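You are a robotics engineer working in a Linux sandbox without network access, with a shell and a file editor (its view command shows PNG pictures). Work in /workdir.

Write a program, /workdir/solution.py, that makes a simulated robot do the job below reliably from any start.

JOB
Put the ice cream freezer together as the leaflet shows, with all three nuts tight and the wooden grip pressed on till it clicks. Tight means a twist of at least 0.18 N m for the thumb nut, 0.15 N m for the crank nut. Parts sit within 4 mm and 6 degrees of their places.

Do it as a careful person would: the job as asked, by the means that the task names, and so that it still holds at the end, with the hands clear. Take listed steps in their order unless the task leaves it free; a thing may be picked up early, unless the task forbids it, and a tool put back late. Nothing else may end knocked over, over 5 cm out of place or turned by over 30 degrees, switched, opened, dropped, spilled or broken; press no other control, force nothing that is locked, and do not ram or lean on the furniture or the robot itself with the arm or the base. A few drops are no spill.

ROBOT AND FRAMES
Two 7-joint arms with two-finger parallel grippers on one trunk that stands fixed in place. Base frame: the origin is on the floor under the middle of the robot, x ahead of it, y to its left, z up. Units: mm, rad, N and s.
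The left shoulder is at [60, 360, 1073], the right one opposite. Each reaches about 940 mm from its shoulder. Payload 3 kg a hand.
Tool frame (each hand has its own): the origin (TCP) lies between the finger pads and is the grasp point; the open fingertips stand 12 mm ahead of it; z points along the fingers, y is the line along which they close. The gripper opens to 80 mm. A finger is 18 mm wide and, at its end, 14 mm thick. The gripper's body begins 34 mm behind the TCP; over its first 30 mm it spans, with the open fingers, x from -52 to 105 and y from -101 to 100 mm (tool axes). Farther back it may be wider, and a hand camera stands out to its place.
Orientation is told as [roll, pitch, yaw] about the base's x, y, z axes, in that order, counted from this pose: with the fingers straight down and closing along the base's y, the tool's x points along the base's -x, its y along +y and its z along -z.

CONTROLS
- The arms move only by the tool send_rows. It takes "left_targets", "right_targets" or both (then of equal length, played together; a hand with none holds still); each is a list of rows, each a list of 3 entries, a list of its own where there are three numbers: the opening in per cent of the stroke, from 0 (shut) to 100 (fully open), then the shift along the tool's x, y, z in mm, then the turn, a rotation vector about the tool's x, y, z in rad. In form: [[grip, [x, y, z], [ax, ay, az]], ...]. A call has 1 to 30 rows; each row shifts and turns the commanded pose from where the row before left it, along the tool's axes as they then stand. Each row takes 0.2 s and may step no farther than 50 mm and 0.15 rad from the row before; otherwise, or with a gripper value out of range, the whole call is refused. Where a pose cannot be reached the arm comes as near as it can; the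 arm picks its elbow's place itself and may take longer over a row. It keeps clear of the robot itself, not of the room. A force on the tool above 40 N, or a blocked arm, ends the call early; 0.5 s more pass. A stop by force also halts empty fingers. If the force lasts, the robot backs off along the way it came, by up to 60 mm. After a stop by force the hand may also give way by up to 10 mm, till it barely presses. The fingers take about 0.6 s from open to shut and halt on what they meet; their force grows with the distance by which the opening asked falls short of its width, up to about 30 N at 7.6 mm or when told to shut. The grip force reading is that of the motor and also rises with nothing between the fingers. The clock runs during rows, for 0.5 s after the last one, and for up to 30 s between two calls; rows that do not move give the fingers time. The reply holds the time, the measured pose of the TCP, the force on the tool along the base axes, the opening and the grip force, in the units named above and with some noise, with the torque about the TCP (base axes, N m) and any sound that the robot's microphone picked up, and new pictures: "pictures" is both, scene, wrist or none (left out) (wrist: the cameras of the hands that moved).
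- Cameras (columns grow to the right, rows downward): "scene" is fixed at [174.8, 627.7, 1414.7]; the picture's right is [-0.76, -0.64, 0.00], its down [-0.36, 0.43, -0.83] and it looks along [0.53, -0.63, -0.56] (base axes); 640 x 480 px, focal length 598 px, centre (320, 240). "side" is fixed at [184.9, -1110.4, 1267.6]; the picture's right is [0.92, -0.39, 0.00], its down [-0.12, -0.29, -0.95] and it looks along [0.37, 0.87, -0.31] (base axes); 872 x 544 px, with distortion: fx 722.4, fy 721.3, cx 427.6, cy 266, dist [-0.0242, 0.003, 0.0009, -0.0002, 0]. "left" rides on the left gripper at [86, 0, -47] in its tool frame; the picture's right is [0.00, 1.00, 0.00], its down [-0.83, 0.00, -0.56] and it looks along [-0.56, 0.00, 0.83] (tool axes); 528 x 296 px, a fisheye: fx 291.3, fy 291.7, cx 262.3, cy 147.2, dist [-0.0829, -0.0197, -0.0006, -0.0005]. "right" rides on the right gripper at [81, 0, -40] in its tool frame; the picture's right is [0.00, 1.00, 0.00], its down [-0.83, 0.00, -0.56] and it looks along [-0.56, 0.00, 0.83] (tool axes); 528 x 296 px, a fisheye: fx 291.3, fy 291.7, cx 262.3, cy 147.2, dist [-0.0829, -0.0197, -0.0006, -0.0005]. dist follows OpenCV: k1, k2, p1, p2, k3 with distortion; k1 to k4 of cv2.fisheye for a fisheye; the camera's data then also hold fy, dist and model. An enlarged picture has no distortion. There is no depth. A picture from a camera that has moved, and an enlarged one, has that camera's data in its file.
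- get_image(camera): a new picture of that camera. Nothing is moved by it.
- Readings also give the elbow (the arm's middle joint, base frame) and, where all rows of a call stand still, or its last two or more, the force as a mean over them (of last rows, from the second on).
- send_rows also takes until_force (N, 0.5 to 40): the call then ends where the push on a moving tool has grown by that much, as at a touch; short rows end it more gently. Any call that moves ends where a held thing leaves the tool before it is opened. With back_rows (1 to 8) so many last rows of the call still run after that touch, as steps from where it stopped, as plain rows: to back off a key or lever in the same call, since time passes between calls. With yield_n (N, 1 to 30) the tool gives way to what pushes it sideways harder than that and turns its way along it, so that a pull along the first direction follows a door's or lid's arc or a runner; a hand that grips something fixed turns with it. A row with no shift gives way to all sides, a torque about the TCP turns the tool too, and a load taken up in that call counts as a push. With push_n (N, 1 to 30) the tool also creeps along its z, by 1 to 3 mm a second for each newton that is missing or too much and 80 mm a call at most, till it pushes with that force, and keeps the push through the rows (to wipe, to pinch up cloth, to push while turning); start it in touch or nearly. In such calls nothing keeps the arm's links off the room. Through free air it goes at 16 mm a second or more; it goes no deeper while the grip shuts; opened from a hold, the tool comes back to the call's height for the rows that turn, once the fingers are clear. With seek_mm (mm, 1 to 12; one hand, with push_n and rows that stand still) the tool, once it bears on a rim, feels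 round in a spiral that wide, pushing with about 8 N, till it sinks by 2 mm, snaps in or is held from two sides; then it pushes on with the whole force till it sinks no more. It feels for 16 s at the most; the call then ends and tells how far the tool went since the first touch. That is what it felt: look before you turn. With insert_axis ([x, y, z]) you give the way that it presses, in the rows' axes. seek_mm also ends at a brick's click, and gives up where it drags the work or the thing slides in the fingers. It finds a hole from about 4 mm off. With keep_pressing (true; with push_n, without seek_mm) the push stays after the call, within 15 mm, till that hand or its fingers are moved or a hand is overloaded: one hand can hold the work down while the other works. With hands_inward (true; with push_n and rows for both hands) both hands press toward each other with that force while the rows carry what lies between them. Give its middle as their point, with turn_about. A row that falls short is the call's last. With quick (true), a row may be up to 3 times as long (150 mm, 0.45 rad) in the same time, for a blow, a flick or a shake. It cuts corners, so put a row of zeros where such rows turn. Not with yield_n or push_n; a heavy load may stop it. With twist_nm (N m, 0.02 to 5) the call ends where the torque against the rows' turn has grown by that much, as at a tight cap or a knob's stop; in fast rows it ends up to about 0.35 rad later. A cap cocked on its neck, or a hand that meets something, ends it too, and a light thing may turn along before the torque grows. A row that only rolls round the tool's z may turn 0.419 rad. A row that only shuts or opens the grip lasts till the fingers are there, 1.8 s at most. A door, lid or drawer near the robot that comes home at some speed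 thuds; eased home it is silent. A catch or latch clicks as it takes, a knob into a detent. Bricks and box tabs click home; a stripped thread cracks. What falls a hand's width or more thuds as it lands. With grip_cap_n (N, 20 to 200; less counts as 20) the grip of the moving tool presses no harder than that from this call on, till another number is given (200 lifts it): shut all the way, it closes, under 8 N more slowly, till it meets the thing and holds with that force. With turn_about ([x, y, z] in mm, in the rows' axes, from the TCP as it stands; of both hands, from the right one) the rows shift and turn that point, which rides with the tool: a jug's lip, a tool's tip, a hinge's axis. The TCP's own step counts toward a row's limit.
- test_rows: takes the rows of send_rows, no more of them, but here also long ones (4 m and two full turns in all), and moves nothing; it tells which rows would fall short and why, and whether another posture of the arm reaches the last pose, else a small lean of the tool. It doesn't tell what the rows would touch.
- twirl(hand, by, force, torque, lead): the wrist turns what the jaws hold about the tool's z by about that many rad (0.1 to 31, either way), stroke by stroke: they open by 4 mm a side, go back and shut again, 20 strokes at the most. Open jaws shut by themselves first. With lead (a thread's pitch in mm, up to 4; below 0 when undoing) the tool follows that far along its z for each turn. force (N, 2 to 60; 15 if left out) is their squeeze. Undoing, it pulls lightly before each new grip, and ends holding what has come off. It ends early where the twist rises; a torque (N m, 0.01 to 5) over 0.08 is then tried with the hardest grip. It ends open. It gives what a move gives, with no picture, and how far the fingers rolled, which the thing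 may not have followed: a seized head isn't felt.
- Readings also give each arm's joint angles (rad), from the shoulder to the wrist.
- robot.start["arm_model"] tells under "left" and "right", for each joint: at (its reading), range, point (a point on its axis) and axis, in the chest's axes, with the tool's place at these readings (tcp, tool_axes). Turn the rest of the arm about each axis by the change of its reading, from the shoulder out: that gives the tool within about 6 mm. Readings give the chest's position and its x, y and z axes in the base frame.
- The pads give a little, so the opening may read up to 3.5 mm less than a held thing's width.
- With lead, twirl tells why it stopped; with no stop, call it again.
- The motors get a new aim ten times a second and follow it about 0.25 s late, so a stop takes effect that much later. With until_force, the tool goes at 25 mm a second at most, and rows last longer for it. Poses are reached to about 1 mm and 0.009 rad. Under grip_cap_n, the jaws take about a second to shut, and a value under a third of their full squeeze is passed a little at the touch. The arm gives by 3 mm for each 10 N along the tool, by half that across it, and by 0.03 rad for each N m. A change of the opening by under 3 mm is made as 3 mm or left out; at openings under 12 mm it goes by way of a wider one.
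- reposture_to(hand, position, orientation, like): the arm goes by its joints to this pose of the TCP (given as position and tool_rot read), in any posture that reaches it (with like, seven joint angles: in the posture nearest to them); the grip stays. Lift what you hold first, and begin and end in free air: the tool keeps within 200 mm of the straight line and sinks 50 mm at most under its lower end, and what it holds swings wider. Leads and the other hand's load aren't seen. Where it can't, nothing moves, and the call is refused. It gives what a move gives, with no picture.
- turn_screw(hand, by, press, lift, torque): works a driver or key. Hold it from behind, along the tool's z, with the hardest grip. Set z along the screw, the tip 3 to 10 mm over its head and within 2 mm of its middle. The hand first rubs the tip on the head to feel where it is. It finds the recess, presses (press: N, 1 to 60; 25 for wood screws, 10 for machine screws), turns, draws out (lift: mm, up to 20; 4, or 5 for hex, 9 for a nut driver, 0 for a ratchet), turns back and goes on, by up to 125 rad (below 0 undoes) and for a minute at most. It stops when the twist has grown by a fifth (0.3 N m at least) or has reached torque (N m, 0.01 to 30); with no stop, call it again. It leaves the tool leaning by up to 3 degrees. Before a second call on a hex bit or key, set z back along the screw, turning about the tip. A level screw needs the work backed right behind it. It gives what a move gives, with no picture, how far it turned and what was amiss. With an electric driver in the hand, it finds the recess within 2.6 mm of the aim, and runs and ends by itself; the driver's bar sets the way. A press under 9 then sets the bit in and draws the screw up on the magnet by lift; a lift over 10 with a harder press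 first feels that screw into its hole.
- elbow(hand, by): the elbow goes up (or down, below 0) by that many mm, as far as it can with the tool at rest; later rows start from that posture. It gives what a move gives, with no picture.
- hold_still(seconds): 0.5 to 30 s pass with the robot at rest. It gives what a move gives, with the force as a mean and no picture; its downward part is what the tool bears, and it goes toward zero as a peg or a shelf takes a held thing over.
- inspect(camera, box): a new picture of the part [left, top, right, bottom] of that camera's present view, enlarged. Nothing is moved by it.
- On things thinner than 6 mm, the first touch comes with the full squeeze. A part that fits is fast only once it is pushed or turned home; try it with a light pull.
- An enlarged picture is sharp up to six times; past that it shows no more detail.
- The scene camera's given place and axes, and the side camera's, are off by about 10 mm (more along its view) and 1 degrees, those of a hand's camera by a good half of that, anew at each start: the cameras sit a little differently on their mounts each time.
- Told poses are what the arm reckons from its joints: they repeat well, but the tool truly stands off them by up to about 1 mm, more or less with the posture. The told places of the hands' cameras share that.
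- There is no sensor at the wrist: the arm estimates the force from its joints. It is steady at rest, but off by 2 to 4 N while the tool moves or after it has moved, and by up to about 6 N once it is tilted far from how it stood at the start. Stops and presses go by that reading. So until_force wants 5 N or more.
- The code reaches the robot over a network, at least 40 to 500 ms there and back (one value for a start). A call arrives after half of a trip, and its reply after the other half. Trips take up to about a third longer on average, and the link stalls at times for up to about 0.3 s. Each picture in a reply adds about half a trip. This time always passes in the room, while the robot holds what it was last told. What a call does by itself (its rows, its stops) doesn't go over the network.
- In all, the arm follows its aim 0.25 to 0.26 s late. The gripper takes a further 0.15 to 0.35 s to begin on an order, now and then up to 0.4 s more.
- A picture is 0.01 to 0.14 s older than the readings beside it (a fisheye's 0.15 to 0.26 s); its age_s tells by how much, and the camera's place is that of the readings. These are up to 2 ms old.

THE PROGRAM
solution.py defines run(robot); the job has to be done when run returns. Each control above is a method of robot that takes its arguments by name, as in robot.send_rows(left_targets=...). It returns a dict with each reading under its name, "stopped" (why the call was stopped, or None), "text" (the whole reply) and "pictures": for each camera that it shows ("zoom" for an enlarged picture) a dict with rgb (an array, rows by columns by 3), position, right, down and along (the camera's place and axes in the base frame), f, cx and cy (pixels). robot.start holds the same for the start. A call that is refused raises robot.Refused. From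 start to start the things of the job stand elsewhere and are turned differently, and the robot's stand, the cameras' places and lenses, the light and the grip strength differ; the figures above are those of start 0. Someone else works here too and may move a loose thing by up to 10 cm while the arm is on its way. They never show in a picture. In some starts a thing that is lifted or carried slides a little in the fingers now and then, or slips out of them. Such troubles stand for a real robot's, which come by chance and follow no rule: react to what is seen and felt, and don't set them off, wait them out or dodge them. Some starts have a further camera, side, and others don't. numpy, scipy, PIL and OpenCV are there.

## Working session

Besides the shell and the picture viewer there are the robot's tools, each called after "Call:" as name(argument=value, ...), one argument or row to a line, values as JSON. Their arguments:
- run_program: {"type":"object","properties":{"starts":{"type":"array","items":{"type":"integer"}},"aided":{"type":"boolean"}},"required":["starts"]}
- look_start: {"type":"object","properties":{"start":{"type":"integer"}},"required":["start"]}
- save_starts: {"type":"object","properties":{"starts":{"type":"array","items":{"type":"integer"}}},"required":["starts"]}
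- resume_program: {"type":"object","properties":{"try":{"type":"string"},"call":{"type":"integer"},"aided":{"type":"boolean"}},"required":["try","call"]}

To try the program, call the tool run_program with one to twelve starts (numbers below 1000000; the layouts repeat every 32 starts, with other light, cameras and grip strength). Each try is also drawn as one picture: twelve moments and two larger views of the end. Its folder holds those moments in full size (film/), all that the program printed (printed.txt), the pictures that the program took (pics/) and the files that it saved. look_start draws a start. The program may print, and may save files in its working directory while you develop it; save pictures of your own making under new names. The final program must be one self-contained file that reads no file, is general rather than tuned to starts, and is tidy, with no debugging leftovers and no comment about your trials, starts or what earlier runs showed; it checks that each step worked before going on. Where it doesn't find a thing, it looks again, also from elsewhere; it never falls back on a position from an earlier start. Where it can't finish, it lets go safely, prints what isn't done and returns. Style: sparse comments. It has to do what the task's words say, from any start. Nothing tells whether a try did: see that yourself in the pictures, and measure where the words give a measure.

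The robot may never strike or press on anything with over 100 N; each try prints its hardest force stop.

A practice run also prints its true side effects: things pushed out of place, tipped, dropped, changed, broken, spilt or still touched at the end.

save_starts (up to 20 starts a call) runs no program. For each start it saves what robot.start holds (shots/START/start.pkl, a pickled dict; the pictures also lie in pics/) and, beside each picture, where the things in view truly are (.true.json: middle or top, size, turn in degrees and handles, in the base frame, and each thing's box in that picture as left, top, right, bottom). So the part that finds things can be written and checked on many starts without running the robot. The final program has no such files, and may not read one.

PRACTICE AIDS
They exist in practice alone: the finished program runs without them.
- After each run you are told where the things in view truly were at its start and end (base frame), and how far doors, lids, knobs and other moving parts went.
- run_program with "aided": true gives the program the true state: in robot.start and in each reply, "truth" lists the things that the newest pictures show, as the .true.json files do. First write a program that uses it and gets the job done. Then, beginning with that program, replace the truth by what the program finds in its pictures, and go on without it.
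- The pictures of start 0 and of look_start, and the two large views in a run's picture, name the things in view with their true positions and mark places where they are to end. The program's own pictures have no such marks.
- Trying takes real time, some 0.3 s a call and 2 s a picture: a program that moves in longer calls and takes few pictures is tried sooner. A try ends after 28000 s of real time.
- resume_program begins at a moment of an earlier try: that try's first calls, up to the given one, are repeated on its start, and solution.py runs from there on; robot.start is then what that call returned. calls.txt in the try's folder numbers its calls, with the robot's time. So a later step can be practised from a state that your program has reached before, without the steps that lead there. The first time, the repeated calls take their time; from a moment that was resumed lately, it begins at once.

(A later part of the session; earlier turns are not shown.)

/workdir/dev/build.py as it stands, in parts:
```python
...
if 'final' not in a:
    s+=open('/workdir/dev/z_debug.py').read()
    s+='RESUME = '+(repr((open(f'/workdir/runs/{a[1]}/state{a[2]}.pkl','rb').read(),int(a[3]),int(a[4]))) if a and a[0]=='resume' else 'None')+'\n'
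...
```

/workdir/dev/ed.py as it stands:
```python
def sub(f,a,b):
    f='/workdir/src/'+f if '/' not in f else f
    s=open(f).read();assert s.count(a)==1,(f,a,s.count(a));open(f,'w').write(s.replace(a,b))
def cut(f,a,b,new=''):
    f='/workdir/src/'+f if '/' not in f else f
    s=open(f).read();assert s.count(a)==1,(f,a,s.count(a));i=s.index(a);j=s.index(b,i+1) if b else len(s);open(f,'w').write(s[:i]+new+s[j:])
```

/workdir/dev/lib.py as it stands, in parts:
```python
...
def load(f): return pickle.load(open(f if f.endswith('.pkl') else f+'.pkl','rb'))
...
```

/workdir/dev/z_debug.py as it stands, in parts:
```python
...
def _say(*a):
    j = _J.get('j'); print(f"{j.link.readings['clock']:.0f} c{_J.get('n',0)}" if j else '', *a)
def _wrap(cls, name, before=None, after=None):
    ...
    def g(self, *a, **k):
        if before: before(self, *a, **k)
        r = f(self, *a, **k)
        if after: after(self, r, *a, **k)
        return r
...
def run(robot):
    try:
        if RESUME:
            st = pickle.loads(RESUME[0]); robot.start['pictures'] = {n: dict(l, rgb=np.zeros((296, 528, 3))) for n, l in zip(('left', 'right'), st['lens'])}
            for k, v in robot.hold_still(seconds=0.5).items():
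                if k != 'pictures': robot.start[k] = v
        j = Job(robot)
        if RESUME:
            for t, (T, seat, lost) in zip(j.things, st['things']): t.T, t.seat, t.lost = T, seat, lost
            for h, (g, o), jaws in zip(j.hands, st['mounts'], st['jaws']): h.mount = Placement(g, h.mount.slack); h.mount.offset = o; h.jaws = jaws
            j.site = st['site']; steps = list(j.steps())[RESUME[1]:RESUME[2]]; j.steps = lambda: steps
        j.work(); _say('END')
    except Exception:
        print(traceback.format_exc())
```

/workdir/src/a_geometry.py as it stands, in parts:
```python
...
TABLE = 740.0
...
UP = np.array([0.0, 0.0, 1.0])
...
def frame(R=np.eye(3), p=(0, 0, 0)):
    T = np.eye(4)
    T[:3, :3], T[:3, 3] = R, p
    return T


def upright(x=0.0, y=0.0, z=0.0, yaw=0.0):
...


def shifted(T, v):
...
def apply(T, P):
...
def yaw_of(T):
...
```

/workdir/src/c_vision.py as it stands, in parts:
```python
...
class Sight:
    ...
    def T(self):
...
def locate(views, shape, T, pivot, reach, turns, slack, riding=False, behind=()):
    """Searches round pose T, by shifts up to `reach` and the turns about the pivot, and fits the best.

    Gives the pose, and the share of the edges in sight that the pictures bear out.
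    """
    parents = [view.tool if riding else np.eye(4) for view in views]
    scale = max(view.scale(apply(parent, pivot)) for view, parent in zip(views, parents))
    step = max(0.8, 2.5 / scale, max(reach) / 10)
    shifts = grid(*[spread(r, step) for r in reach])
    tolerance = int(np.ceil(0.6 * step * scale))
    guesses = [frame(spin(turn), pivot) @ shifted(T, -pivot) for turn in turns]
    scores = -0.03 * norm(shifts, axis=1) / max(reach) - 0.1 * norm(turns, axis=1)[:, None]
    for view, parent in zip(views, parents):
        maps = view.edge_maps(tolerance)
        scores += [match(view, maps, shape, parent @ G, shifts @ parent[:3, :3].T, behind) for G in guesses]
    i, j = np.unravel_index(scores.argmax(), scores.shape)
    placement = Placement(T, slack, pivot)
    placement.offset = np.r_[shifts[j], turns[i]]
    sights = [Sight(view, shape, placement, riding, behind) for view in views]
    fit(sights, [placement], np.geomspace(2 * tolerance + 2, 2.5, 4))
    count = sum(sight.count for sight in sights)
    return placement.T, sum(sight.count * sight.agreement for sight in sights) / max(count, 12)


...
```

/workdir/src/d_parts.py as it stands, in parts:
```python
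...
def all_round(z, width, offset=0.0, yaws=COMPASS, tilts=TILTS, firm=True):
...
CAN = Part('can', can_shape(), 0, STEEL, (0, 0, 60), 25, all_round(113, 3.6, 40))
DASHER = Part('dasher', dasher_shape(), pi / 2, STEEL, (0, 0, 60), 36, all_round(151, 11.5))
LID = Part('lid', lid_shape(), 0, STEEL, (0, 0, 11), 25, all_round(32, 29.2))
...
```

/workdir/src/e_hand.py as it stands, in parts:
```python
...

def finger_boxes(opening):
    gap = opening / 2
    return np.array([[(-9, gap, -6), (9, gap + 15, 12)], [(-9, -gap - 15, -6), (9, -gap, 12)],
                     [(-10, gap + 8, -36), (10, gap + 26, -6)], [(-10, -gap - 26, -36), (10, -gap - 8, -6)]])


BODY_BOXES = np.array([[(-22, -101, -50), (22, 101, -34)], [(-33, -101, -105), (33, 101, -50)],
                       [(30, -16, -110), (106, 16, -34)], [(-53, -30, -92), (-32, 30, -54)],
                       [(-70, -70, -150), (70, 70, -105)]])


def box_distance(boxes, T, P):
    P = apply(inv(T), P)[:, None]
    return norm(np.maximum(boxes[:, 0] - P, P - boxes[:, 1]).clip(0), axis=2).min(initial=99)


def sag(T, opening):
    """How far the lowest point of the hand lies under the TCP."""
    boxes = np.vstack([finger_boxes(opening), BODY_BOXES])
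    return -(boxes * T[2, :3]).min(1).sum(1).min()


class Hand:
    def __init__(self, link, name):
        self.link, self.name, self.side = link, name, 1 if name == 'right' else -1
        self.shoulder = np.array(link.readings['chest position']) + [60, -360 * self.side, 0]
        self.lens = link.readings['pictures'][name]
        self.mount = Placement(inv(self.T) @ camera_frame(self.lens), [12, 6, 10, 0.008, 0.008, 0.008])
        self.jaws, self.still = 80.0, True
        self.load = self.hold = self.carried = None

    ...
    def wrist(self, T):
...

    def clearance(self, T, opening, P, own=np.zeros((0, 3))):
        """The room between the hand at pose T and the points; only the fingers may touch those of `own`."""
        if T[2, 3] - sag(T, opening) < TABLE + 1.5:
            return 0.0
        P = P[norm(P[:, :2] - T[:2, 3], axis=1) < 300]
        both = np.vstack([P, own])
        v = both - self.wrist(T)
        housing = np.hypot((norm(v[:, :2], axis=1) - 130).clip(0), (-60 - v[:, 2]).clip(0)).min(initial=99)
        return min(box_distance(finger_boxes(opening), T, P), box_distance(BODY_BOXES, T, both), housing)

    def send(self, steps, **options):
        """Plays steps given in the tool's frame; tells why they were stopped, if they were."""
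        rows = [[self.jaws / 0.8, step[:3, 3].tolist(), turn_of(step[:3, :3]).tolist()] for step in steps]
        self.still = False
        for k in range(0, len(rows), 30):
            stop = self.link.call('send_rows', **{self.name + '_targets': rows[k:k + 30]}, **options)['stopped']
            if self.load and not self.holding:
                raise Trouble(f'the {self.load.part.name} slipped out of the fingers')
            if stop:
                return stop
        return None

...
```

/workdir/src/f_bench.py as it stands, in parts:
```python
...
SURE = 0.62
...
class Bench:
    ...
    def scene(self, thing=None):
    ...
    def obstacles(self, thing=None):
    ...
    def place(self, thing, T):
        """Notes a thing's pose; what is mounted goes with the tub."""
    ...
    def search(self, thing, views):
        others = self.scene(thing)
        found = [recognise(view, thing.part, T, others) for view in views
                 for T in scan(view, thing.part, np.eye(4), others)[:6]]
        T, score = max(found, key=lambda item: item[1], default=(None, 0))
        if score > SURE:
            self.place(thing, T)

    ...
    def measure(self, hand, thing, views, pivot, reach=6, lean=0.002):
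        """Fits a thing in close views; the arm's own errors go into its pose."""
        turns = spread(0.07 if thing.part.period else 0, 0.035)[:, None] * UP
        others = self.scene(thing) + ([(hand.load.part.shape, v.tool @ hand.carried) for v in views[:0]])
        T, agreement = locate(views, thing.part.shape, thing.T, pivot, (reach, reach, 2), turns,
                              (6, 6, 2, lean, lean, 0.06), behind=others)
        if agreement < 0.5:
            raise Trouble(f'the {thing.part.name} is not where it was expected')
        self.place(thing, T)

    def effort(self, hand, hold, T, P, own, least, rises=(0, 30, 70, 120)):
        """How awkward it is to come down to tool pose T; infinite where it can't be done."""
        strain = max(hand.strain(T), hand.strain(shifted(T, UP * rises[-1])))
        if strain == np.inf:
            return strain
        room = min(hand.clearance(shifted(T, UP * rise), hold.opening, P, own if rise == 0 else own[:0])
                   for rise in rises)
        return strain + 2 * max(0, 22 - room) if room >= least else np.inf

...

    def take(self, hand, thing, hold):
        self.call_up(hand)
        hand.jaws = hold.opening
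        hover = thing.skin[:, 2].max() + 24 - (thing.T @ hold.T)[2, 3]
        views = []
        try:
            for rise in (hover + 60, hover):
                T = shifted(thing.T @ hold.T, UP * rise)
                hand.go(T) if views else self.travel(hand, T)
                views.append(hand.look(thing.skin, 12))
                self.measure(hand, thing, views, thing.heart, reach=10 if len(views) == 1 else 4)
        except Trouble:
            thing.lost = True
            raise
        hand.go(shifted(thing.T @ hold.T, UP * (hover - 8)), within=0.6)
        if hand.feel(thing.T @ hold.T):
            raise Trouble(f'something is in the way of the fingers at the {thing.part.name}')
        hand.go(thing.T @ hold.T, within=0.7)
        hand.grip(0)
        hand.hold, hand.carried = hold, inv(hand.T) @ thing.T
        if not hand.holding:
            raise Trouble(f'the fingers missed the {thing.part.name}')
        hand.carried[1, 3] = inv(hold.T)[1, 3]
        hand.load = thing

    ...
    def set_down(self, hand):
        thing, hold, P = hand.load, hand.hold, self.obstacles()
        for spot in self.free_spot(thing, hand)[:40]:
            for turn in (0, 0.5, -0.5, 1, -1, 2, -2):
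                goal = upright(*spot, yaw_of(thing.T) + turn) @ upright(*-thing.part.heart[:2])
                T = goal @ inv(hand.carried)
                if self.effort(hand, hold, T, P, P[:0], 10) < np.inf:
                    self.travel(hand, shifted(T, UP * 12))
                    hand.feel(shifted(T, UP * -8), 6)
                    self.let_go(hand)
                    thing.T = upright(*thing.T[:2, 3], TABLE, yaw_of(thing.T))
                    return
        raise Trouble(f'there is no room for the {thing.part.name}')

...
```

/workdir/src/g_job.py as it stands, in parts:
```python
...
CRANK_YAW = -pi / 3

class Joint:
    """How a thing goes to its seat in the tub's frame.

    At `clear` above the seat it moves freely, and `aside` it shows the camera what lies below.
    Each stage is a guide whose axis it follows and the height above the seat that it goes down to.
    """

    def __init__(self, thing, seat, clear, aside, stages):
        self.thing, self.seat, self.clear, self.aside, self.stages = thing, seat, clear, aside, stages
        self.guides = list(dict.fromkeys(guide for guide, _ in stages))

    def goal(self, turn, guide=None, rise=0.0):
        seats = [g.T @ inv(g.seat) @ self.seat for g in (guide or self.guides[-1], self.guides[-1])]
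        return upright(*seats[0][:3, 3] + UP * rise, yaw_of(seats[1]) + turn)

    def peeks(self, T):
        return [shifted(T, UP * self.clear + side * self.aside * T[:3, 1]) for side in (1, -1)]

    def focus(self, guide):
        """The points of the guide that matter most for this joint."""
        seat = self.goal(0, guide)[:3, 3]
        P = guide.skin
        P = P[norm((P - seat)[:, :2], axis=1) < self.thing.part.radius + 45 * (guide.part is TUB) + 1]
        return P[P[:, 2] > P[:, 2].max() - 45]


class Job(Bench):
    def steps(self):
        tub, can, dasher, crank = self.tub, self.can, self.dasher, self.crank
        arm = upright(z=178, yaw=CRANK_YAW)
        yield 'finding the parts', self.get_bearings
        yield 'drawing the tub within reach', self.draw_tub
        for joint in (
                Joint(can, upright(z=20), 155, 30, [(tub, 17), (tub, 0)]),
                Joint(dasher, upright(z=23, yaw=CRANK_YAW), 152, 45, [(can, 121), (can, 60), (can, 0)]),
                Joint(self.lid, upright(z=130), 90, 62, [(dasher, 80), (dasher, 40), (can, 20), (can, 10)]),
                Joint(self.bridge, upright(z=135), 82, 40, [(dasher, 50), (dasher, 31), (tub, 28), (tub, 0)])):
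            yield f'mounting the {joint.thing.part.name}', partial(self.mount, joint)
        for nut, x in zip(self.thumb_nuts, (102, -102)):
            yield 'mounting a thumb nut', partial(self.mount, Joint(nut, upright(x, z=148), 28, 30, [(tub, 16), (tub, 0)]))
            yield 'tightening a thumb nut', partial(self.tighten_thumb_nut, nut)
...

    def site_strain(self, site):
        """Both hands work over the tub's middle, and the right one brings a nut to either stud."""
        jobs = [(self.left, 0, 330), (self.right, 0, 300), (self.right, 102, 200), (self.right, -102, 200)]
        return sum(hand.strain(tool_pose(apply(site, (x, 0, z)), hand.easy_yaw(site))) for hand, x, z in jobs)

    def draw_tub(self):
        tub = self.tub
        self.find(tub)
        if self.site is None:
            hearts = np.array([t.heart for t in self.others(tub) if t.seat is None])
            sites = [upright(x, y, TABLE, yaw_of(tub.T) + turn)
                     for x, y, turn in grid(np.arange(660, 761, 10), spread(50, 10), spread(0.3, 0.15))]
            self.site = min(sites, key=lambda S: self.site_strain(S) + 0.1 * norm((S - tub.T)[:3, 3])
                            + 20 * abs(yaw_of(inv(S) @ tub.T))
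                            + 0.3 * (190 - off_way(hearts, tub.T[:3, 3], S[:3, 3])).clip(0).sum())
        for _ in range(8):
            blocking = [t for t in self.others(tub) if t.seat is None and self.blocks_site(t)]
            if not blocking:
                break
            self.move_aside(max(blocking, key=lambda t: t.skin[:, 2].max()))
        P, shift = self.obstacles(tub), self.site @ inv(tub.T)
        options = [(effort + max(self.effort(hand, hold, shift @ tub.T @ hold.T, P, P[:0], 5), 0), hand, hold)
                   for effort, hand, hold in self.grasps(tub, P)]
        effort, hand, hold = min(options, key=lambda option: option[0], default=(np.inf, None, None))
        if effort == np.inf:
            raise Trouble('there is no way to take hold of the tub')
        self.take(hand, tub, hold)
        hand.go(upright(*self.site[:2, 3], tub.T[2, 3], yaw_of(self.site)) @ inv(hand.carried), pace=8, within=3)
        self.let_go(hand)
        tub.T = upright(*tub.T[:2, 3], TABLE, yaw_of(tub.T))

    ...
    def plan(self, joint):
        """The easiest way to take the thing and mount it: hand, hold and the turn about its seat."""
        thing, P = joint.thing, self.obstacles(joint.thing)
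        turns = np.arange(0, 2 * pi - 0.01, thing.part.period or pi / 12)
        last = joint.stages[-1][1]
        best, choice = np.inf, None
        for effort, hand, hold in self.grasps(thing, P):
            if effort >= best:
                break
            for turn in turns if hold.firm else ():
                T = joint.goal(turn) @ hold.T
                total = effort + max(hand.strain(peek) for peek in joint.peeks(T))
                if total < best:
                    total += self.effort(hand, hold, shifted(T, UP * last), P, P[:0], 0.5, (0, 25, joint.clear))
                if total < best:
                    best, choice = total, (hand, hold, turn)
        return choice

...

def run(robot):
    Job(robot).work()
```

Call:
run_program(
  starts=[0,1],
  aided=true,
)

```text
start 0: the program ran to its end; ended at 243 s after 122 calls; force stops 0; side effects: ic dasher is still touched; picture: runs/023_start0/film.png
truly, at the start (base frame, mm): freezer tub middle [783.0, 31.0, 820.0], turned -91.0 degrees; cream can middle [790.0, 232.0, 799.0], turned -93.0 degrees; dasher middle [628.0, 168.0, 831.0], turned -90.0 degrees; can lid middle [793.0, 349.0, 754.0], turned -67.0 degrees; bridge middle [799.0, -265.0, 761.0], turned -90.0 degrees; crank arm middle [748.0, -231.0, 759.0], turned -89.0 degrees; thumb nut middle [616.0, -165.0, 748.0], turned 25.0 degrees; thumb nut middle [580.0, -217.0, 748.0], turned -18.0 degrees; crank nut middle [610.0, -341.0, 748.0], turned 4.0 degrees; wooden grip middle [682.0, -305.0, 762.0], turned -26.0 degrees
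truly, at the end (base frame, mm): freezer tub middle [689.0, -2.0, 820.0], turned -74.0 degrees; cream can middle [688.0, -3.0, 819.0], turned -110.0 degrees; dasher middle [643.0, 10.0, 1007.0], turned -45.0 degrees; can lid middle [793.0, 349.0, 754.0], turned -67.0 degrees; bridge middle [799.0, -265.0, 761.0], turned -90.0 degrees; crank arm middle [748.0, -231.0, 759.0], turned -89.0 degrees; thumb nut middle [616.0, -165.0, 748.0], turned 25.0 degrees; thumb nut middle [580.0, -217.0, 748.0], turned -18.0 degrees; crank nut middle [610.0, -341.0, 748.0], turned 4.0 degrees; wooden grip middle [682.0, -305.0, 762.0], turned -26.0 degrees
0.6 -1.8  0.6] [1.1 0.2 -1.0 y0.0 l1.0]
158 c73 site [690.0 0.0 740.0 y105.8 l0.0] tub [690.9 0.6 740.0 y105.7 l0.0]
158 c73 ===== mounting the can
164 c76 take left can [789.2 231.1 739.9 y0.0 l0.0] tool [754.6 211.1 852.9 y-60.0 l0.0]
181 c79   fit5 can agree 0.99 shift [-0.22  0.5   0.34] turn [-0.   -0.02  0.  ]
183 c82   fit6 can agree 0.99 shift [-0.22  0.33  0.6 ] turn [-0.01 -0.03  3.3 ]
186 c84   feel free [755.3 209.8 854.3 y-57.0 l0.2] off [ 0.01 -0.16  0.47] F [ 0.1  2.6 -0.1] o 19.5
188 c86   held 3.6 [ 1.  -0.2  1.3] [-0.1 0.2 0.4 y-0.2 l0.2]
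195 c94   fit7 can (held) agree 0.99 shift [ 0.04 -0.49  0.45] turn [ 0.26  0.03 -0.01]
195 c94   fit8 tub agree 0.90 shift [-0.03  0.46  0.56] turn [ 0.02 -0.01  0.01]
195 c94   in hand [-1.0 -0.2 -0.2 y-0.2 l0.1] goals [687.3 -1.8 760.6 y-14.4 l0.0]
204 c100   feel free [650.2 -13.0 873.3 y-74.2 l0.3] off [ 0.63 -0.39  3.57] F [-1.2 -0.5  4.5] o 3.6
208 c103 ===== mounting the dasher
214 c106 take right dasher [620.0 270.7 739.9 y-0.2 l0.0] tool [620.0 270.7 890.9 y29.8 l31.5]
226 c110   fit9 dasher agree 0.84 shift [ 1.62 -0.3  -0.4 ] turn [-0.05  0.04  0.12]
229 c113   fit10 dasher agree 0.83 shift [-0.03  0.05  0.1 ] turn [-0.03  0.05 -0.06]
233 c115   feel free [621.3 271.0 889.9 y29.5 l31.4] off [-0.41  0.42 -0.75] F [ 0.1 -0.4 -0.9] o 27.9
237 c119   held 11.4 [-0.7  0.5 -1.1] [-0.8 -0.4 -0.3 y-0.2 l0.4]
Traceback (most recent call last):
  File "solution.py", line 1364, in run
    j.work(); _say('END')
    ~~~~~~^^
  File "solution.py", line 1273, in work
    if not self.attempt(name, step):
           ~~~~~~~~~~~~^^^^^^^^^^^^
  File "solution.py", line 1306, in g
    r = f(self, *a, **k)
  File "solution.py", line 1282, in attempt
    step()
    ~~~~^^
  File "solution.py", line 1142, in mount
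    self.take_aim(hand, joint, turn)
    ~~~~~~~~~~~~~^^^^^^^^^^^^^^^^^^^
  File "solution.py", line 1306, in g
    r = f(self, *a, **k)
  File "solution.py", line 1157, in take_aim
    views[guide].append(hand.look(joint.focus(guide), 10))
                                  ~~~~~~~~~~~^^^^^^^
  File "solution.py", line 1045, in focus
    return P[P[:, 2] > P[:, 2].max() - 45]
                       ~~~~~~~~~~~^^
ValueError: zero-size array to reduction operation maximum which has no identity

start 1: the program ran to its end; ended at 283 s after 151 calls; force stops 0; side effects: ic dasher is still touched; picture: runs/023_start1/film.png
truly, at the start (base frame, mm): freezer tub middle [797.0, 20.0, 820.0], turned -96.0 degrees; cream can middle [821.0, 234.0, 799.0], turned -83.0 degrees; dasher middle [709.0, 221.0, 831.0], turned -83.0 degrees; can lid middle [822.0, 373.0, 754.0], turned -94.0 degrees; bridge middle [818.0, -289.0, 761.0], turned -82.0 degrees; crank arm middle [720.0, -238.0, 759.0], turned -78.0 degrees; thumb nut middle [597.0, -130.0, 748.0], turned -18.0 degrees; thumb nut middle [662.0, -159.0, 748.0], turned -26.0 degrees; crank nut middle [615.0, -288.0, 748.0], turned 2.0 degrees; wooden grip middle [749.0, -322.0, 762.0], turned -2.0 degrees
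truly, at the end (base frame, mm): freezer tub middle [659.0, 38.0, 820.0], turned -79.0 degrees; cream can middle [658.0, 38.0, 819.0], turned 2.0 degrees; dasher middle [701.0, 24.0, 1008.0], turned -139.0 degrees; can lid middle [822.0, 373.0, 754.0], turned -94.0 degrees; bridge middle [818.0, -289.0, 761.0], turned -82.0 degrees; crank arm middle [720.0, -238.0, 759.0], turned -78.0 degrees; thumb nut middle [597.0, -130.0, 748.0], turned -18.0 degrees; thumb nut middle [662.0, -159.0, 748.0], turned -26.0 degrees; crank nut middle [615.0, -288.0, 748.0], turned 2.0 degrees; wooden grip middle [749.0, -322.0, 762.0], turned -2.0 degrees; leaflet middle [1061.0, -9.0, 873.0], turned -102.0 degrees
-0.34  0.05] F [ 0.1 -0.3  1.5] o 20.0
While mounting the can: the fingers missed the can.
201 c99 search can [901.3 224.0 740.0 y0.0 l0.0] 0.95
201 c99 take left can [901.3 224.0 740.0 y0.0 l0.0] tool [881.3 258.6 853.0 y-150.0 l17.2]
219 c103   fit7 can agree 0.99 shift [ 1.83 -0.35  0.56] turn [-0.07 -0.01  0.  ]
221 c106   fit8 can agree 0.98 shift [-0.04  0.02  0.1 ] turn [-0.05 -0.02  0.01]
224 c108   feel free [882.8 258.8 853.6 y-150.2 l17.5] off [-0.26  0.41  0.03] F [-1.8 -0.5 -0.9] o 19.6
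228 c113   held 3.7 [-0.5 -2.7  1.2] [-0.2 -0.1 -0.6 y0.3 l0.2]
238 c121   fit9 can (held) agree 0.97 shift [ 1.18 -1.24  0.  ] turn [ 0.62  0.14 -0.05]
238 c121   fit10 tub agree 0.90 shift [-0.67  0.62  1.27] turn [-0.04 -0.06 -0.02]
238 c121   in hand [-0.1 2.7 -0.7 y0.5 l0.7] goals [658.0 38.3 761.1 y86.2 l0.0]
247 c127   feel TOUCH [622.8 20.1 874.2 y-64.3 l16.8] off [-0.36 -0.63  3.91] F [-0.1  0.9  2.3] o 3.7
249 c129 ===== mounting the dasher
255 c132 take left dasher [650.3 315.6 739.9 y6.9 l0.0] tool [650.3 315.6 890.9 y-53.1 l31.5]
264 c135   fit11 dasher agree 0.83 shift [ 0.02 -0.59  0.19] turn [0.04 0.04 0.06]
266 c138   fit12 dasher agree 0.79 shift [-0.19  0.17  0.31] turn [0.02 0.03 0.04]
273 c143   feel free [650.4 315.6 890.7 y-52.9 l31.6] off [ 0.14  0.49 -0.74] F [ 1.6 -0.3  1.3] o 27.8
277 c148   held 11.5 [ 0.2 -0.8  2.3] [-0.0 0.1 0.8 y0.4 l0.2]
Traceback (most recent call last):
  File "solution.py", line 1364, in run
    j.work(); _say('END')
    ~~~~~~^^
  File "solution.py", line 1273, in work
    if not self.attempt(name, step):
           ~~~~~~~~~~~~^^^^^^^^^^^^
  File "solution.py", line 1306, in g
    r = f(self, *a, **k)
  File "solution.py", line 1282, in attempt
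    step()
    ~~~~^^
  File "solution.py", line 1142, in mount
    self.take_aim(hand, joint, turn)
    ~~~~~~~~~~~~~^^^^^^^^^^^^^^^^^^^
  File "solution.py", line 1306, in g
    r = f(self, *a, **k)
  File "solution.py", line 1157, in take_aim
    views[guide].append(hand.look(joint.focus(guide), 10))
                                  ~~~~~~~~~~~^^^^^^^
  File "solution.py", line 1045, in focus
    return P[P[:, 2] > P[:, 2].max() - 45]
                       ~~~~~~~~~~~^^
ValueError: zero-size array to reduction operation maximum which has no identity
```

```bash
cd /workdir; head -42 runs/023_start0/printed.txt | cut -c1-200; echo; sed -n 1,36p runs/023_start1/printed.txt | cut -c1-200
```

```text
0 c0 ===== finding the parts
12 c12 search tub [783.6 31.0 740.0 y88.5 l0.0] 0.89
12 c12 search bridge [800.0 -266.3 740.0 y-89.9 l0.0] 0.86
12 c12 search lid [794.5 349.5 740.0 y-0.0 l0.0] 0.85
12 c12 search can [791.7 231.8 740.0 y0.0 l0.0] 0.92
12 c12 search crank arm [748.7 -193.2 740.0 y-88.8 l0.0] 0.89
12 c12 search thumb nut [581.3 -217.8 740.0 y-0.0 l0.0] 1.0
12 c12 search thumb nut [617.2 -164.9 740.0 y-0.0 l0.0] 0.96
12 c12 search dasher [628.7 167.5 740.0 y0.1 l0.0] 0.87
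12 c12 search wooden grip [682.7 -306.1 740.0 y0.0 l0.0] 0.73
12 c12 search crank nut [610.5 -341.3 740.0 y-0.0 l0.0] 0.94
80 c29 left [ 4.52 -2.55 -1.9   1.19  0.22 -0.06]
80 c29 right [ 13.35   0.09 -17.92  -0.43   0.6   -0.05]
80 c29 ===== drawing the tub within reach
102 c37 take left dasher [626.6 167.2 739.9 y0.8 l0.0] tool [626.6 167.2 890.9 y-59.2 l31.5]
111 c40   fit1 dasher agree 0.84 shift [0.34 0.52 0.09] turn [ 0.02  0.1  -0.47]
114 c43   fit2 dasher agree 0.83 shift [-0.32  0.46  0.58] turn [ 0.07  0.04 -0.1 ]
121 c48   feel free [626.5 168.2 892.0 y-59.6 l31.1] off [-0.33  0.18  0.41] F [ 0.   1.2 -0.5] o 27.3
125 c53   held 11.4 [-0.3 -2.8  0.6] [0.6 -1.0 0.5 y-0.1 l0.6]
130 c55   feel TOUCH [620.9 272.2 891.1 y-59.8 l31.4] off [0.08 0.85 8.6 ] F [1.  1.2 1.6] o 11.4
133 c57 set down [620.6 271.1 952.5 y-59.8 l31.3]
133 c57 take left tub [781.3 30.9 740.0 y88.6 l0.0] tool [705.4 17.7 867.0 y-80.1 l0.0]
141 c60   fit3 tub agree 0.89 shift [0.13 0.41 0.2 ] turn [ 0.    0.04 -0.07]
143 c63   fit4 tub agree 0.87 shift [-0.04  0.03  0.07] turn [-0.    0.01  0.01]
150 c68   feel free [705.5 18.8 867.3 y-80.2 l0.2] off [-0.04  0.6  -0.04] F [ 0.3 -1.3 -0.2] o 24.6
152 c70   held 10.5 [ 0.6 -1.8  0.6] [1.1 0.2 -1.0 y0.0 l1.0]
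158 c73 site [690.0 0.0 740.0 y105.8 l0.0] tub [690.9 0.6 740.0 y105.7 l0.0]
158 c73 ===== mounting the can
164 c76 take left can [789.2 231.1 739.9 y0.0 l0.0] tool [754.6 211.1 852.9 y-60.0 l0.0]
181 c79   fit5 can agree 0.99 shift [-0.22  0.5   0.34] turn [-0.   -0.02  0.  ]
183 c82   fit6 can agree 0.99 shift [-0.22  0.33  0.6 ] turn [-0.01 -0.03  3.3 ]
186 c84   feel free [755.3 209.8 854.3 y-57.0 l0.2] off [ 0.01 -0.16  0.47] F [ 0.1  2.6 -0.1] o 19.5
188 c86   held 3.6 [ 1.  -0.2  1.3] [-0.1 0.2 0.4 y-0.2 l0.2]
195 c94   fit7 can (held) agree 0.99 shift [ 0.04 -0.49  0.45] turn [ 0.26  0.03 -0.01]
195 c94   fit8 tub agree 0.90 shift [-0.03  0.46  0.56] turn [ 0.02 -0.01  0.01]
195 c94   in hand [-1.0 -0.2 -0.2 y-0.2 l0.1] goals [687.3 -1.8 760.6 y-14.4 l0.0]
204 c100   feel free [650.2 -13.0 873.3 y-74.2 l0.3] off [ 0.63 -0.39  3.57] F [-1.2 -0.5  4.5] o 3.6
208 c103 ===== mounting the dasher
214 c106 take right dasher [620.0 270.7 739.9 y-0.2 l0.0] tool [620.0 270.7 890.9 y29.8 l31.5]
226 c110   fit9 dasher agree 0.84 shift [ 1.62 -0.3  -0.4 ] turn [-0.05  0.04  0.12]
229 c113   fit10 dasher agree 0.83 shift [-0.03  0.05  0.1 ] turn [-0.03  0.05 -0.06]
233 c115   feel free [621.3 271.0 889.9 y29.5 l31.4] off [-0.41  0.42 -0.75] F [ 0.1 -0.4 -0.9] o 27.9

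0 c0 ===== finding the parts
12 c12 search tub [796.2 19.3 740.0 y83.9 l0.0] 0.93
12 c12 search bridge [816.3 -289.4 740.0 y-81.9 l0.0] 0.89
12 c12 search lid [821.9 374.0 740.0 y-0.0 l0.0] 0.84
12 c12 search can [823.2 234.7 740.0 y-0.0 l0.0] 0.76
12 c12 search crank arm [710.2 -200.3 740.0 y-78.4 l0.0] 0.93
12 c12 search thumb nut [660.9 -159.1 740.0 y0.0 l0.0] 0.97
12 c12 search thumb nut [598.8 -129.9 740.0 y0.0 l0.0] 0.94
12 c12 search dasher [709.3 221.4 740.0 y6.8 l0.0] 0.85
12 c12 search wooden grip [747.3 -323.1 740.0 y-0.0 l0.0] 0.91
12 c12 search crank nut [613.5 -288.4 740.0 y-0.0 l0.0] 0.9
80 c29 left [ -3.75  -0.62 -14.88  -0.23   0.63   0.65]
80 c29 right [-2.54 -0.05 10.93 -0.19 -0.44 -0.08]
80 c29 ===== drawing the tub within reach
101 c37 take left dasher [708.6 221.4 740.0 y6.7 l0.0] tool [708.7 221.4 891.0 y-53.3 l31.5]
111 c40   fit1 dasher agree 0.80 shift [-0.18 -1.04  0.14] turn [0.05 0.04 0.28]
113 c43   fit2 dasher agree 0.78 shift [-0.22  0.48  0.54] turn [0.06 0.03 0.17]
120 c48   feel free [707.9 220.8 892.5 y-52.7 l31.2] off [-0.51  0.15  0.83] F [ 0.5 -0.4  0.3] o 27.4
124 c53   held 11.5 [ 1.5 -1.1  1. ] [-0.2 0.4 -0.1 y0.2 l0.2]
129 c55   feel TOUCH [650.3 315.7 891.7 y-52.9 l31.5] off [0.06 0.6  8.58] F [0.4 0.7 0.6] o 11.5
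132 c57 set down [650.3 315.3 953.0 y-52.9 l31.5]
132 c57 take left tub [797.3 20.9 739.9 y84.2 l0.0] tool [720.6 13.5 866.9 y-84.5 l0.0]
140 c60   fit3 tub agree 0.83 shift [-0.84 -0.02  1.04] turn [-0.    0.01 -0.06]
143 c63   fit4 tub agree 0.82 shift [ 0.02 -0.06 -0.15] turn [-0.   -0.    0.01]
150 c68   feel free [720.2 13.3 867.6 y-84.6 l0.3] off [ 0.38 -0.22 -0.17] F [ 0.3 -1.4  0.5] o 24.4
151 c70   held 10.7 [-0.7 -1.1  0.1] [0.8 0.2 -1.2 y-0.0 l0.7]
158 c73 site [660.0 40.0 740.0 y101.4 l0.0] tub [661.2 40.0 740.0 y101.1 l0.0]
158 c73 ===== mounting the can
164 c76 take left can [822.7 235.2 740.0 y0.0 l0.0] tool [788.1 215.3 853.0 y-60.0 l0.0]
179 c79   fit5 can agree 0.98 shift [-2.17 -0.96  0.84] turn [-0.04 -0.06  0.02]
182 c82   fit6 can agree 0.58 shift [ 0.01 -0.    0.01] turn [-0.03 -0.03  0.01]
187 c87   feel free [785.5 214.0 853.9 y-60.3 l0.1] off [-0.36 -0.34  0.05] F [ 0.1 -0.3  1.5] o 20.0
While mounting the can: the fingers missed the can.
201 c99 search can [901.3 224.0 740.0 y0.0 l0.0] 0.95
201 c99 take left can [901.3 224.0 740.0 y0.0 l0.0] tool [881.3 258.6 853.0 y-150.0 l17.2]
219 c103   fit7 can agree 0.99 shift [ 1.83 -0.35  0.56] turn [-0.07 -0.01  0.  ]
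```

View /workdir/runs/023_start1/film.png

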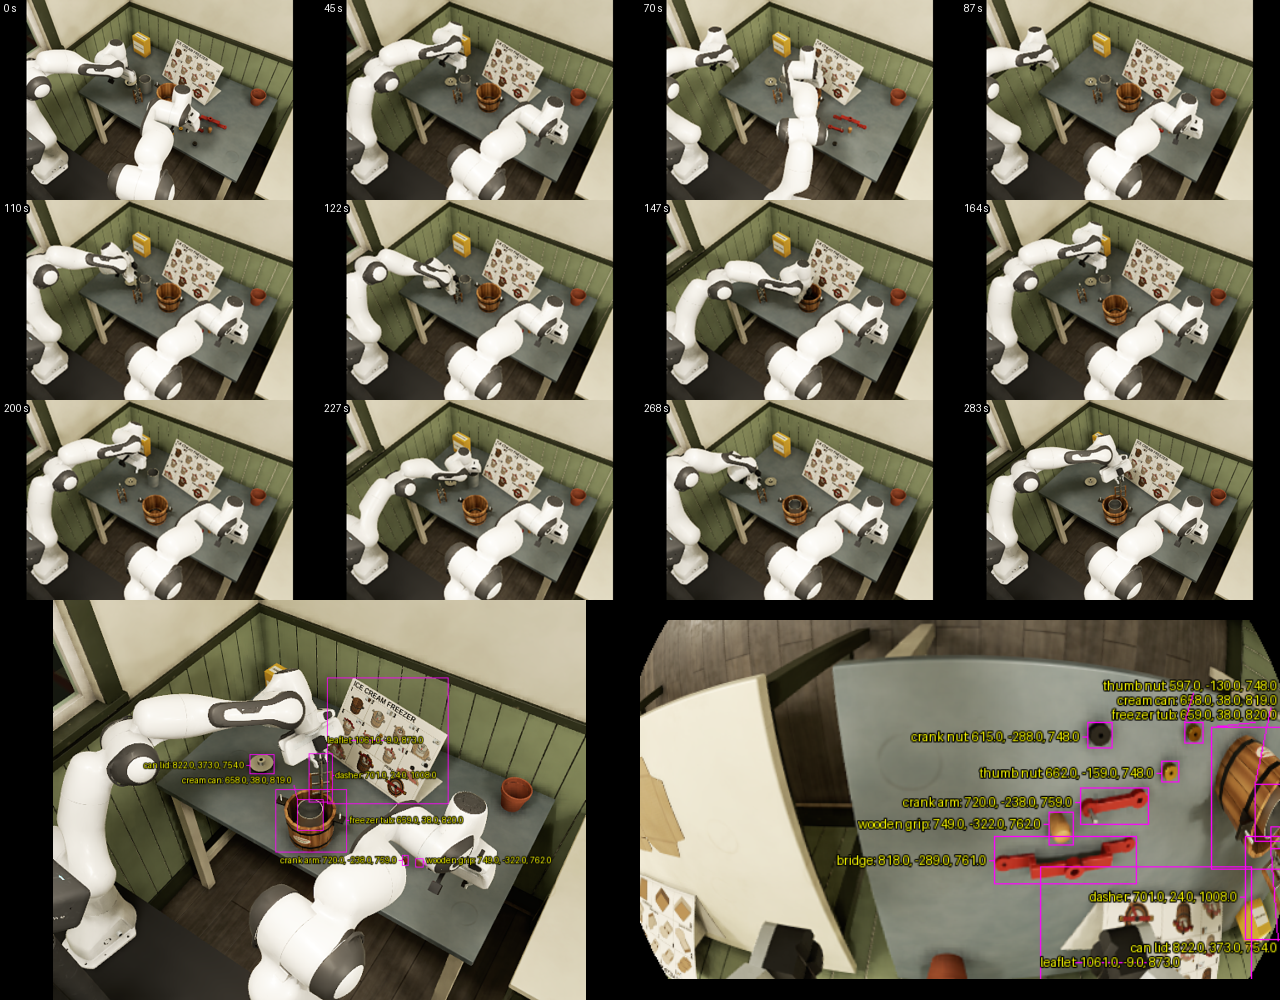

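```bash
cd /workdir/dev; python3 - <<'EOF'
from ed import *
sub('c_vision.py','''    count = sum(sight.count for sight in sights)
    return placement.T, sum(sight.count * sight.agreement for sight in sights) / max(count, 12)
''','''    return placement.T, min(sight.agreement * min(1, sight.count / 8) for sight in sights)
''')
sub('c_vision.py','that the pictures bear out','that the worst picture bears out')
cut('e_hand.py','    def clearance(self','    def send(','''    def clearance(self, T, opening, P):
        """The room between the hand at pose T and the points."""
        if T[2, 3] - sag(T, opening) < TABLE + 1.5:
            return 0.0
        P = P[(norm(P[:, :2] - T[:2, 3], axis=1) < 260) & (P[:, 2] > T[2, 3] - 80)]
        v = P - self.wrist(T)
        housing = np.hypot((norm(v[:, :2], axis=1) - 130).clip(0), (-60 - v[:, 2]).clip(0)).min(initial=99)
        return min(box_distance(hand_boxes(opening), T, P), housing)

''')
cut('e_hand.py','def finger_boxes','class Hand:','''BODY_BOXES = np.array([[(-22, -101, -50), (22, 101, -34)], [(-33, -101, -105), (33, 101, -50)],
                       [(30, -16, -110), (106, 16, -34)], [(-53, -30, -92), (-32, 30, -54)],
                       [(-70, -70, -150), (70, 70, -105)]])


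def hand_boxes(opening):
    gap = opening / 2
    fingers = [[(-9, gap, -6), (9, gap + 15, 12)], [(-9, -gap - 15, -6), (9, -gap, 12)],
               [(-10, gap + 8, -36), (10, gap + 26, -6)], [(-10, -gap - 26, -36), (10, -gap - 8, -6)]]
    return np.vstack([fingers, BODY_BOXES])


def box_distance(boxes, T, P):
    P = apply(inv(T), P)
    P = P[norm(P - (0, 0, -60), axis=1) < 160, None]
    return norm(np.maximum(boxes[:, 0] - P, P - boxes[:, 1]).clip(0), axis=2).min(initial=30)


def sag(T, opening):
    """How far the lowest point of the hand lies under the TCP."""
    return -(hand_boxes(opening) * T[2, :3]).min(1).sum(1).min()


''')
cut('f_bench.py','    def effort(self','    def take(self','''    def effort(self, hand, hold, T, P, least=5, rises=(0, 30, 70, 120)):
        """How awkward it is to come down to tool pose T among the points; infinite where it can't be done."""
        strain = max(hand.strain(T), hand.strain(shifted(T, UP * rises[-1])))
        room = np.inf
        for rise in rises:
            if strain < np.inf and room >= least:
                room = min(room, hand.clearance(shifted(T, UP * rise), hold.opening, P))
        return strain + 2 * max(0, 22 - room) if room >= least else np.inf

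    def grasps(self, thing, P):
        """The ways to take the thing as (effort, hand, hold), the easiest first."""
        options = [(self.effort(hand, hold, thing.T @ hold.T, P) + 50 * hold.tilt, hand, hold)
                   for hold in thing.part.holds if box_distance(BODY_BOXES, hold.T, thing.part.shape.skin) > 2
                   for hand in self.hands]
        return sorted((option for option in options if option[0] < np.inf), key=lambda option: option[0])

''')
sub('f_bench.py','self.effort(hand, hold, T, P, P[:0], 10)','self.effort(hand, hold, T, P, 10)')
sub('f_bench.py',"self.scene(thing) + ([(hand.load.part.shape, v.tool @ hand.carried) for v in views[:0]])","self.scene(thing)")
sub('f_bench.py','''        if score > SURE:
            self.place(thing, T)''','''        if score > SURE:
            self.place(thing, T @ upright(yaw=pi) if thing is self.tub and yaw_of(T) > 0 else T)''')
sub('d_parts.py','all_round(151, 11.5)','all_round(152, 11.5)')
sub('g_job.py','effort + max(self.effort(hand, hold, shift @ tub.T @ hold.T, P, P[:0], 5), 0)','effort + self.effort(hand, hold, self.site @ hold.T, P)')
sub('g_job.py','P, shift = self.obstacles(tub), self.site @ inv(tub.T)','P = self.obstacles(tub)')
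sub('g_job.py','P, P[:0], 0.5,','P, 0.5,')
cut('g_job.py','class Joint','    def site_strain','''class Joint:
    """How a thing goes to its seat in the tub's frame.

    At `clear` above the seat it moves freely, and held `aside` it lets the camera see the guides
    within `span` of the seat. Each stage is a guide to follow and the height to go down to.
    """

    def __init__(self, thing, seat, clear, aside, span, *stages):
        self.thing, self.seat, self.stages = thing, seat, stages
        self.clear, self.aside, self.span = clear, aside, span
        self.guides = list(dict.fromkeys(guide for guide, _ in stages))

    def goal(self, turn, guide=None, rise=0.0):
        seats = [g.T @ inv(g.seat) @ self.seat for g in (guide or self.guides[-1], self.guides[-1])]
        return upright(*seats[0][:3, 3] + UP * rise, yaw_of(seats[1]) + turn)

    def peeks(self, T):
        return [shifted(T, UP * self.clear + side * self.aside * T[:3, 1]) for side in (1, -1)]

    def focus(self, guide):
        P = guide.skin
        P = P[norm(P[:, :2] - self.goal(0, guide)[:2, 3], axis=1) < self.span]
        return P[P[:, 2] > P[:, 2].max() - 45]


class Job(Bench):
    def steps(self):
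        tub, can, dasher, crank = self.tub, self.can, self.dasher, self.crank
        arm = upright(z=178, yaw=CRANK_YAW)

        def mounting(thing, *joint):
            return f'mounting the {thing.part.name}', partial(self.mount, Joint(thing, *joint))

        yield 'finding the parts', self.get_bearings
        yield 'drawing the tub within reach', self.draw_tub
        yield mounting(can, upright(z=20), 155, 30, 120, (tub, 17), (tub, 0))
        yield mounting(dasher, upright(z=23, yaw=CRANK_YAW), 152, 45, 45, (can, 121), (can, 60), (can, 0))
        yield mounting(self.lid, upright(z=130), 90, 62, 45, (dasher, 80), (dasher, 40), (can, 20), (can, 10))
        yield mounting(self.bridge, upright(z=135), 82, 40, 120, (dasher, 50), (dasher, 31), (tub, 28), (tub, 0))
        for nut, x in zip(self.thumb_nuts, (102, -102)):
            yield mounting(nut, upright(x, z=148), 28, 30, 20, (tub, 16), (tub, 0))
            yield 'tightening the thumb nut', partial(self.tighten_thumb_nut, nut)
        yield mounting(crank, arm, 42, 35, 10, (dasher, 31), (dasher, 14), (dasher, 0))
        yield mounting(self.crank_nut, upright(z=196), 28, 35, 10, (dasher, 13), (dasher, 0))
        yield 'tightening the crank nut', self.tighten_crank_nut
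        yield mounting(self.grip, arm @ upright(80, z=13), 40, 32, 15, (crank, 29), (crank, 0))
        yield 'pressing the wooden grip on', self.press_grip
        yield 'setting the crank as shown', self.set_crank

''')
sub('/workdir/dev/z_debug.py','''if j else '', *a)''','''if j else '', *a, file=_LOG, flush=True)''')
sub('/workdir/dev/z_debug.py','_J = {}\n','''_J = {}
_LOG = None
_print = print
def print(*a, **k):
    _print(*a, **k)
    if 'file' not in k: _say('!!!', *a)
''')
sub('/workdir/dev/z_debug.py','def run(robot):\n','''def run(robot):
    global _LOG
    _LOG = open('log.txt', 'w')
''')
sub('/workdir/dev/z_debug.py',"print(traceback.format_exc())","print(traceback.format_exc()[-600:])")
EOF
python3 build.py
```

```text
1376 lines
```

Call:
run_program(
  starts=[0,2,3,5],
  aided=true,
)

```text
start 0: the program ran to its end; ended at 689 s after 488 calls; force stops 0; side effects: none; picture: runs/024_start0/film.png
truly, at the start (base frame, mm): freezer tub middle [783.0, 31.0, 820.0], turned -91.0 degrees; cream can middle [790.0, 232.0, 799.0], turned -93.0 degrees; dasher middle [628.0, 168.0, 831.0], turned -90.0 degrees; can lid middle [793.0, 349.0, 754.0], turned -67.0 degrees; bridge middle [799.0, -265.0, 761.0], turned -90.0 degrees; crank arm middle [748.0, -231.0, 759.0], turned -89.0 degrees; thumb nut middle [616.0, -165.0, 748.0], turned 25.0 degrees; thumb nut middle [580.0, -217.0, 748.0], turned -18.0 degrees; crank nut middle [610.0, -341.0, 748.0], turned 4.0 degrees; wooden grip middle [682.0, -305.0, 762.0], turned -26.0 degrees
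truly, at the end (base frame, mm): freezer tub middle [764.0, 16.0, 820.0], turned -106.0 degrees; cream can middle [764.0, 15.0, 819.0], turned -136.0 degrees; dasher middle [765.0, 16.0, 854.0], turned -67.0 degrees; can lid middle [764.0, 16.0, 884.0], turned -93.0 degrees; bridge middle [765.0, 16.0, 896.0], turned -106.0 degrees; crank arm middle [748.0, -231.0, 759.0], turned -89.0 degrees; thumb nut middle [616.0, -165.0, 748.0], turned 25.0 degrees; thumb nut middle [736.0, -82.0, 890.0], turned -42.0 degrees; crank nut middle [610.0, -341.0, 748.0], turned 4.0 degrees; wooden grip middle [682.0, -305.0, 762.0], turned -26.0 degrees
While tightening the thumb nut: the thumb nut does not get tight.
While tightening the thumb nut: the right hand was stopped in row 6 (right hand): the held thing left the tool; the commanded pose is now the measured one.
While tightening the thumb nut: the thumb nut is not where it was expected.
While tightening the thumb nut: the thumb nut is not where it was expected.
Not done: tightening the thumb nut, mounting the thumb nut, tightening the thumb nut, mounting the crank arm, mounting the crank nut, tightening the crank nut, mounting the wooden grip, pressing the wooden grip on, setting the crank as shown

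start 2: the program ran to its end; ended at 1199 s after 848 calls; force stops 0; side effects: none; picture: runs/024_start2/film.png
truly, at the start (base frame, mm): freezer tub middle [768.0, 4.0, 820.0], turned -84.0 degrees; cream can middle [807.0, 243.0, 799.0], turned -95.0 degrees; dasher middle [641.0, 251.0, 831.0], turned -97.0 degrees; can lid middle [727.0, 412.0, 754.0], turned -69.0 degrees; bridge middle [850.0, -297.0, 761.0], turned -108.0 degrees; crank arm middle [690.0, -200.0, 759.0], turned -76.0 degrees; thumb nut middle [619.0, -65.0, 748.0], turned -11.0 degrees; thumb nut middle [616.0, -121.0, 748.0], turned -29.0 degrees; crank nut middle [629.0, -194.0, 748.0], turned 3.0 degrees; wooden grip middle [615.0, -296.0, 762.0], turned 6.0 degrees
truly, at the end (base frame, mm): freezer tub middle [714.0, -172.0, 820.0], turned 89.0 degrees; cream can middle [714.0, -171.0, 819.0], turned 65.0 degrees; dasher middle [714.0, -172.0, 854.0], turned 71.0 degrees; can lid middle [714.0, -172.0, 884.0], turned 75.0 degrees; bridge middle [714.0, -172.0, 896.0], turned 89.0 degrees; crank arm middle [653.0, -227.0, 759.0], turned -48.0 degrees; thumb nut middle [619.0, -65.0, 748.0], turned -11.0 degrees; thumb nut middle [716.0, -70.0, 890.0], turned 142.0 degrees; crank nut middle [606.0, -217.0, 748.0], turned -2.0 degrees; wooden grip middle [615.0, -296.0, 762.0], turned 6.0 degrees
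While tightening the thumb nut: the thumb nut does not get tight.
While tightening the thumb nut: the thumb nut does not get tight.
While tightening the thumb nut: the right hand was stopped in row 5 (right hand): the held thing left the tool; the commanded pose is now the measured one.
While tightening the thumb nut: the thumb nut is not where it was expected.
Not done: tightening the thumb nut, mounting the thumb nut, tightening the thumb nut, mounting the crank arm, mounting the crank nut, tightening the crank nut, mounting the wooden grip, pressing the wooden grip on, setting the crank as shown

start 3: the program ran to its end; ended at 817 s after 551 calls; force stops 0; side effects: none; picture: runs/024_start3/film.png
truly, at the start (base frame, mm): freezer tub middle [816.0, 35.0, 820.0], turned -95.0 degrees; cream can middle [842.0, 259.0, 799.0], turned -96.0 degrees; dasher middle [631.0, 144.0, 831.0], turned -51.0 degrees; can lid middle [807.0, 396.0, 754.0], turned -112.0 degrees; bridge middle [856.0, -276.0, 761.0], turned -79.0 degrees; crank arm middle [770.0, -254.0, 759.0], turned -115.0 degrees; thumb nut middle [640.0, -146.0, 748.0], turned 27.0 degrees; thumb nut middle [575.0, -121.0, 748.0], turned -10.0 degrees; crank nut middle [650.0, -223.0, 748.0], turned 37.0 degrees; wooden grip middle [643.0, -290.0, 762.0], turned -12.0 degrees
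truly, at the end (base frame, mm): freezer tub middle [762.0, 27.0, 820.0], turned -111.0 degrees; cream can middle [761.0, 26.0, 819.0], turned -114.0 degrees; dasher middle [762.0, 26.0, 854.0], turned -78.0 degrees; can lid middle [761.0, 26.0, 884.0], turned -144.0 degrees; bridge middle [761.0, 26.0, 896.0], turned 69.0 degrees; crank arm middle [770.0, -254.0, 759.0], turned -115.0 degrees; thumb nut middle [725.0, -68.0, 890.0], turned -34.0 degrees; thumb nut middle [575.0, -121.0, 748.0], turned -10.0 degrees; crank nut middle [650.0, -223.0, 748.0], turned 37.0 degrees; wooden grip middle [643.0, -290.0, 762.0], turned -12.0 degrees
While tightening the thumb nut: the right hand was stopped in row 6 (right hand): the held thing left the tool; the commanded pose is now the measured one.
While tightening the thumb nut: the thumb nut is not where it was expected.
While tightening the thumb nut: the thumb nut is not where it was expected.
While tightening the thumb nut: the thumb nut is not where it was expected.
Not done: tightening the thumb nut, mounting the thumb nut, tightening the thumb nut, mounting the crank arm, mounting the crank nut, tightening the crank nut, mounting the wooden grip, pressing the wooden grip on, setting the crank as shown

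start 5: the program ran to its end; ended at 130 s after 55 calls; force stops 0; side effects: ic crank is still touched; picture: runs/024_start5/film.png
truly, at the start (base frame, mm): freezer tub middle [781.0, 19.0, 820.0], turned -101.0 degrees; cream can middle [857.0, 270.0, 799.0], turned -102.0 degrees; dasher middle [614.0, 174.0, 831.0], turned -98.0 degrees; can lid middle [842.0, 410.0, 754.0], turned -98.0 degrees; bridge middle [849.0, -250.0, 761.0], turned -97.0 degrees; crank arm middle [715.0, -189.0, 759.0], turned -106.0 degrees; thumb nut middle [605.0, -177.0, 748.0], turned -31.0 degrees; thumb nut middle [676.0, -302.0, 748.0], turned 30.0 degrees; crank nut middle [574.0, -271.0, 748.0], turned -15.0 degrees; wooden grip middle [630.0, -356.0, 762.0], turned -14.0 degrees
truly, at the end (base frame, mm): freezer tub middle [781.0, 19.0, 820.0], turned -101.0 degrees; cream can middle [857.0, 270.0, 799.0], turned -102.0 degrees; dasher middle [614.0, 174.0, 831.0], turned -98.0 degrees; can lid middle [842.0, 410.0, 754.0], turned -98.0 degrees; bridge middle [849.0, -250.0, 761.0], turned -97.0 degrees; crank arm middle [715.0, -189.0, 759.0], turned -106.0 degrees; thumb nut middle [605.0, -177.0, 748.0], turned -31.0 degrees; thumb nut middle [676.0, -302.0, 748.0], turned 30.0 degrees; crank nut middle [574.0, -271.0, 748.0], turned -15.0 degrees; wooden grip middle [630.0, -356.0, 762.0], turned -14.0 degrees; leaflet middle [1036.0, -20.0, 873.0], turned -79.0 degrees
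While drawing the tub within reach: there is no room for the crank arm.
y('END')
    ~~~~~~^^
  File "solution.py", line 1274, in work
    if not self.attempt(name, step):
           ~~~~~~~~~~~~^^^^^^^^^^^^
  File "solution.py", line 1312, in g
    r = f(self, *a, **k)
  File "solution.py", line 1287, in attempt
    self.recover()
    ~~~~~~~~~~~~^^
  File "solution.py", line 1009, in recover
    self.set_down(hand)
    ~~~~~~~~~~~~~^^^^^^
  File "solution.py", line 1312, in g
    r = f(self, *a, **k)
  File "solution.py", line 990, in set_down
    raise Trouble(f'there is no room for the {thing.part.name}')
<run_path>.Trouble: there is no room for the crank arm
```

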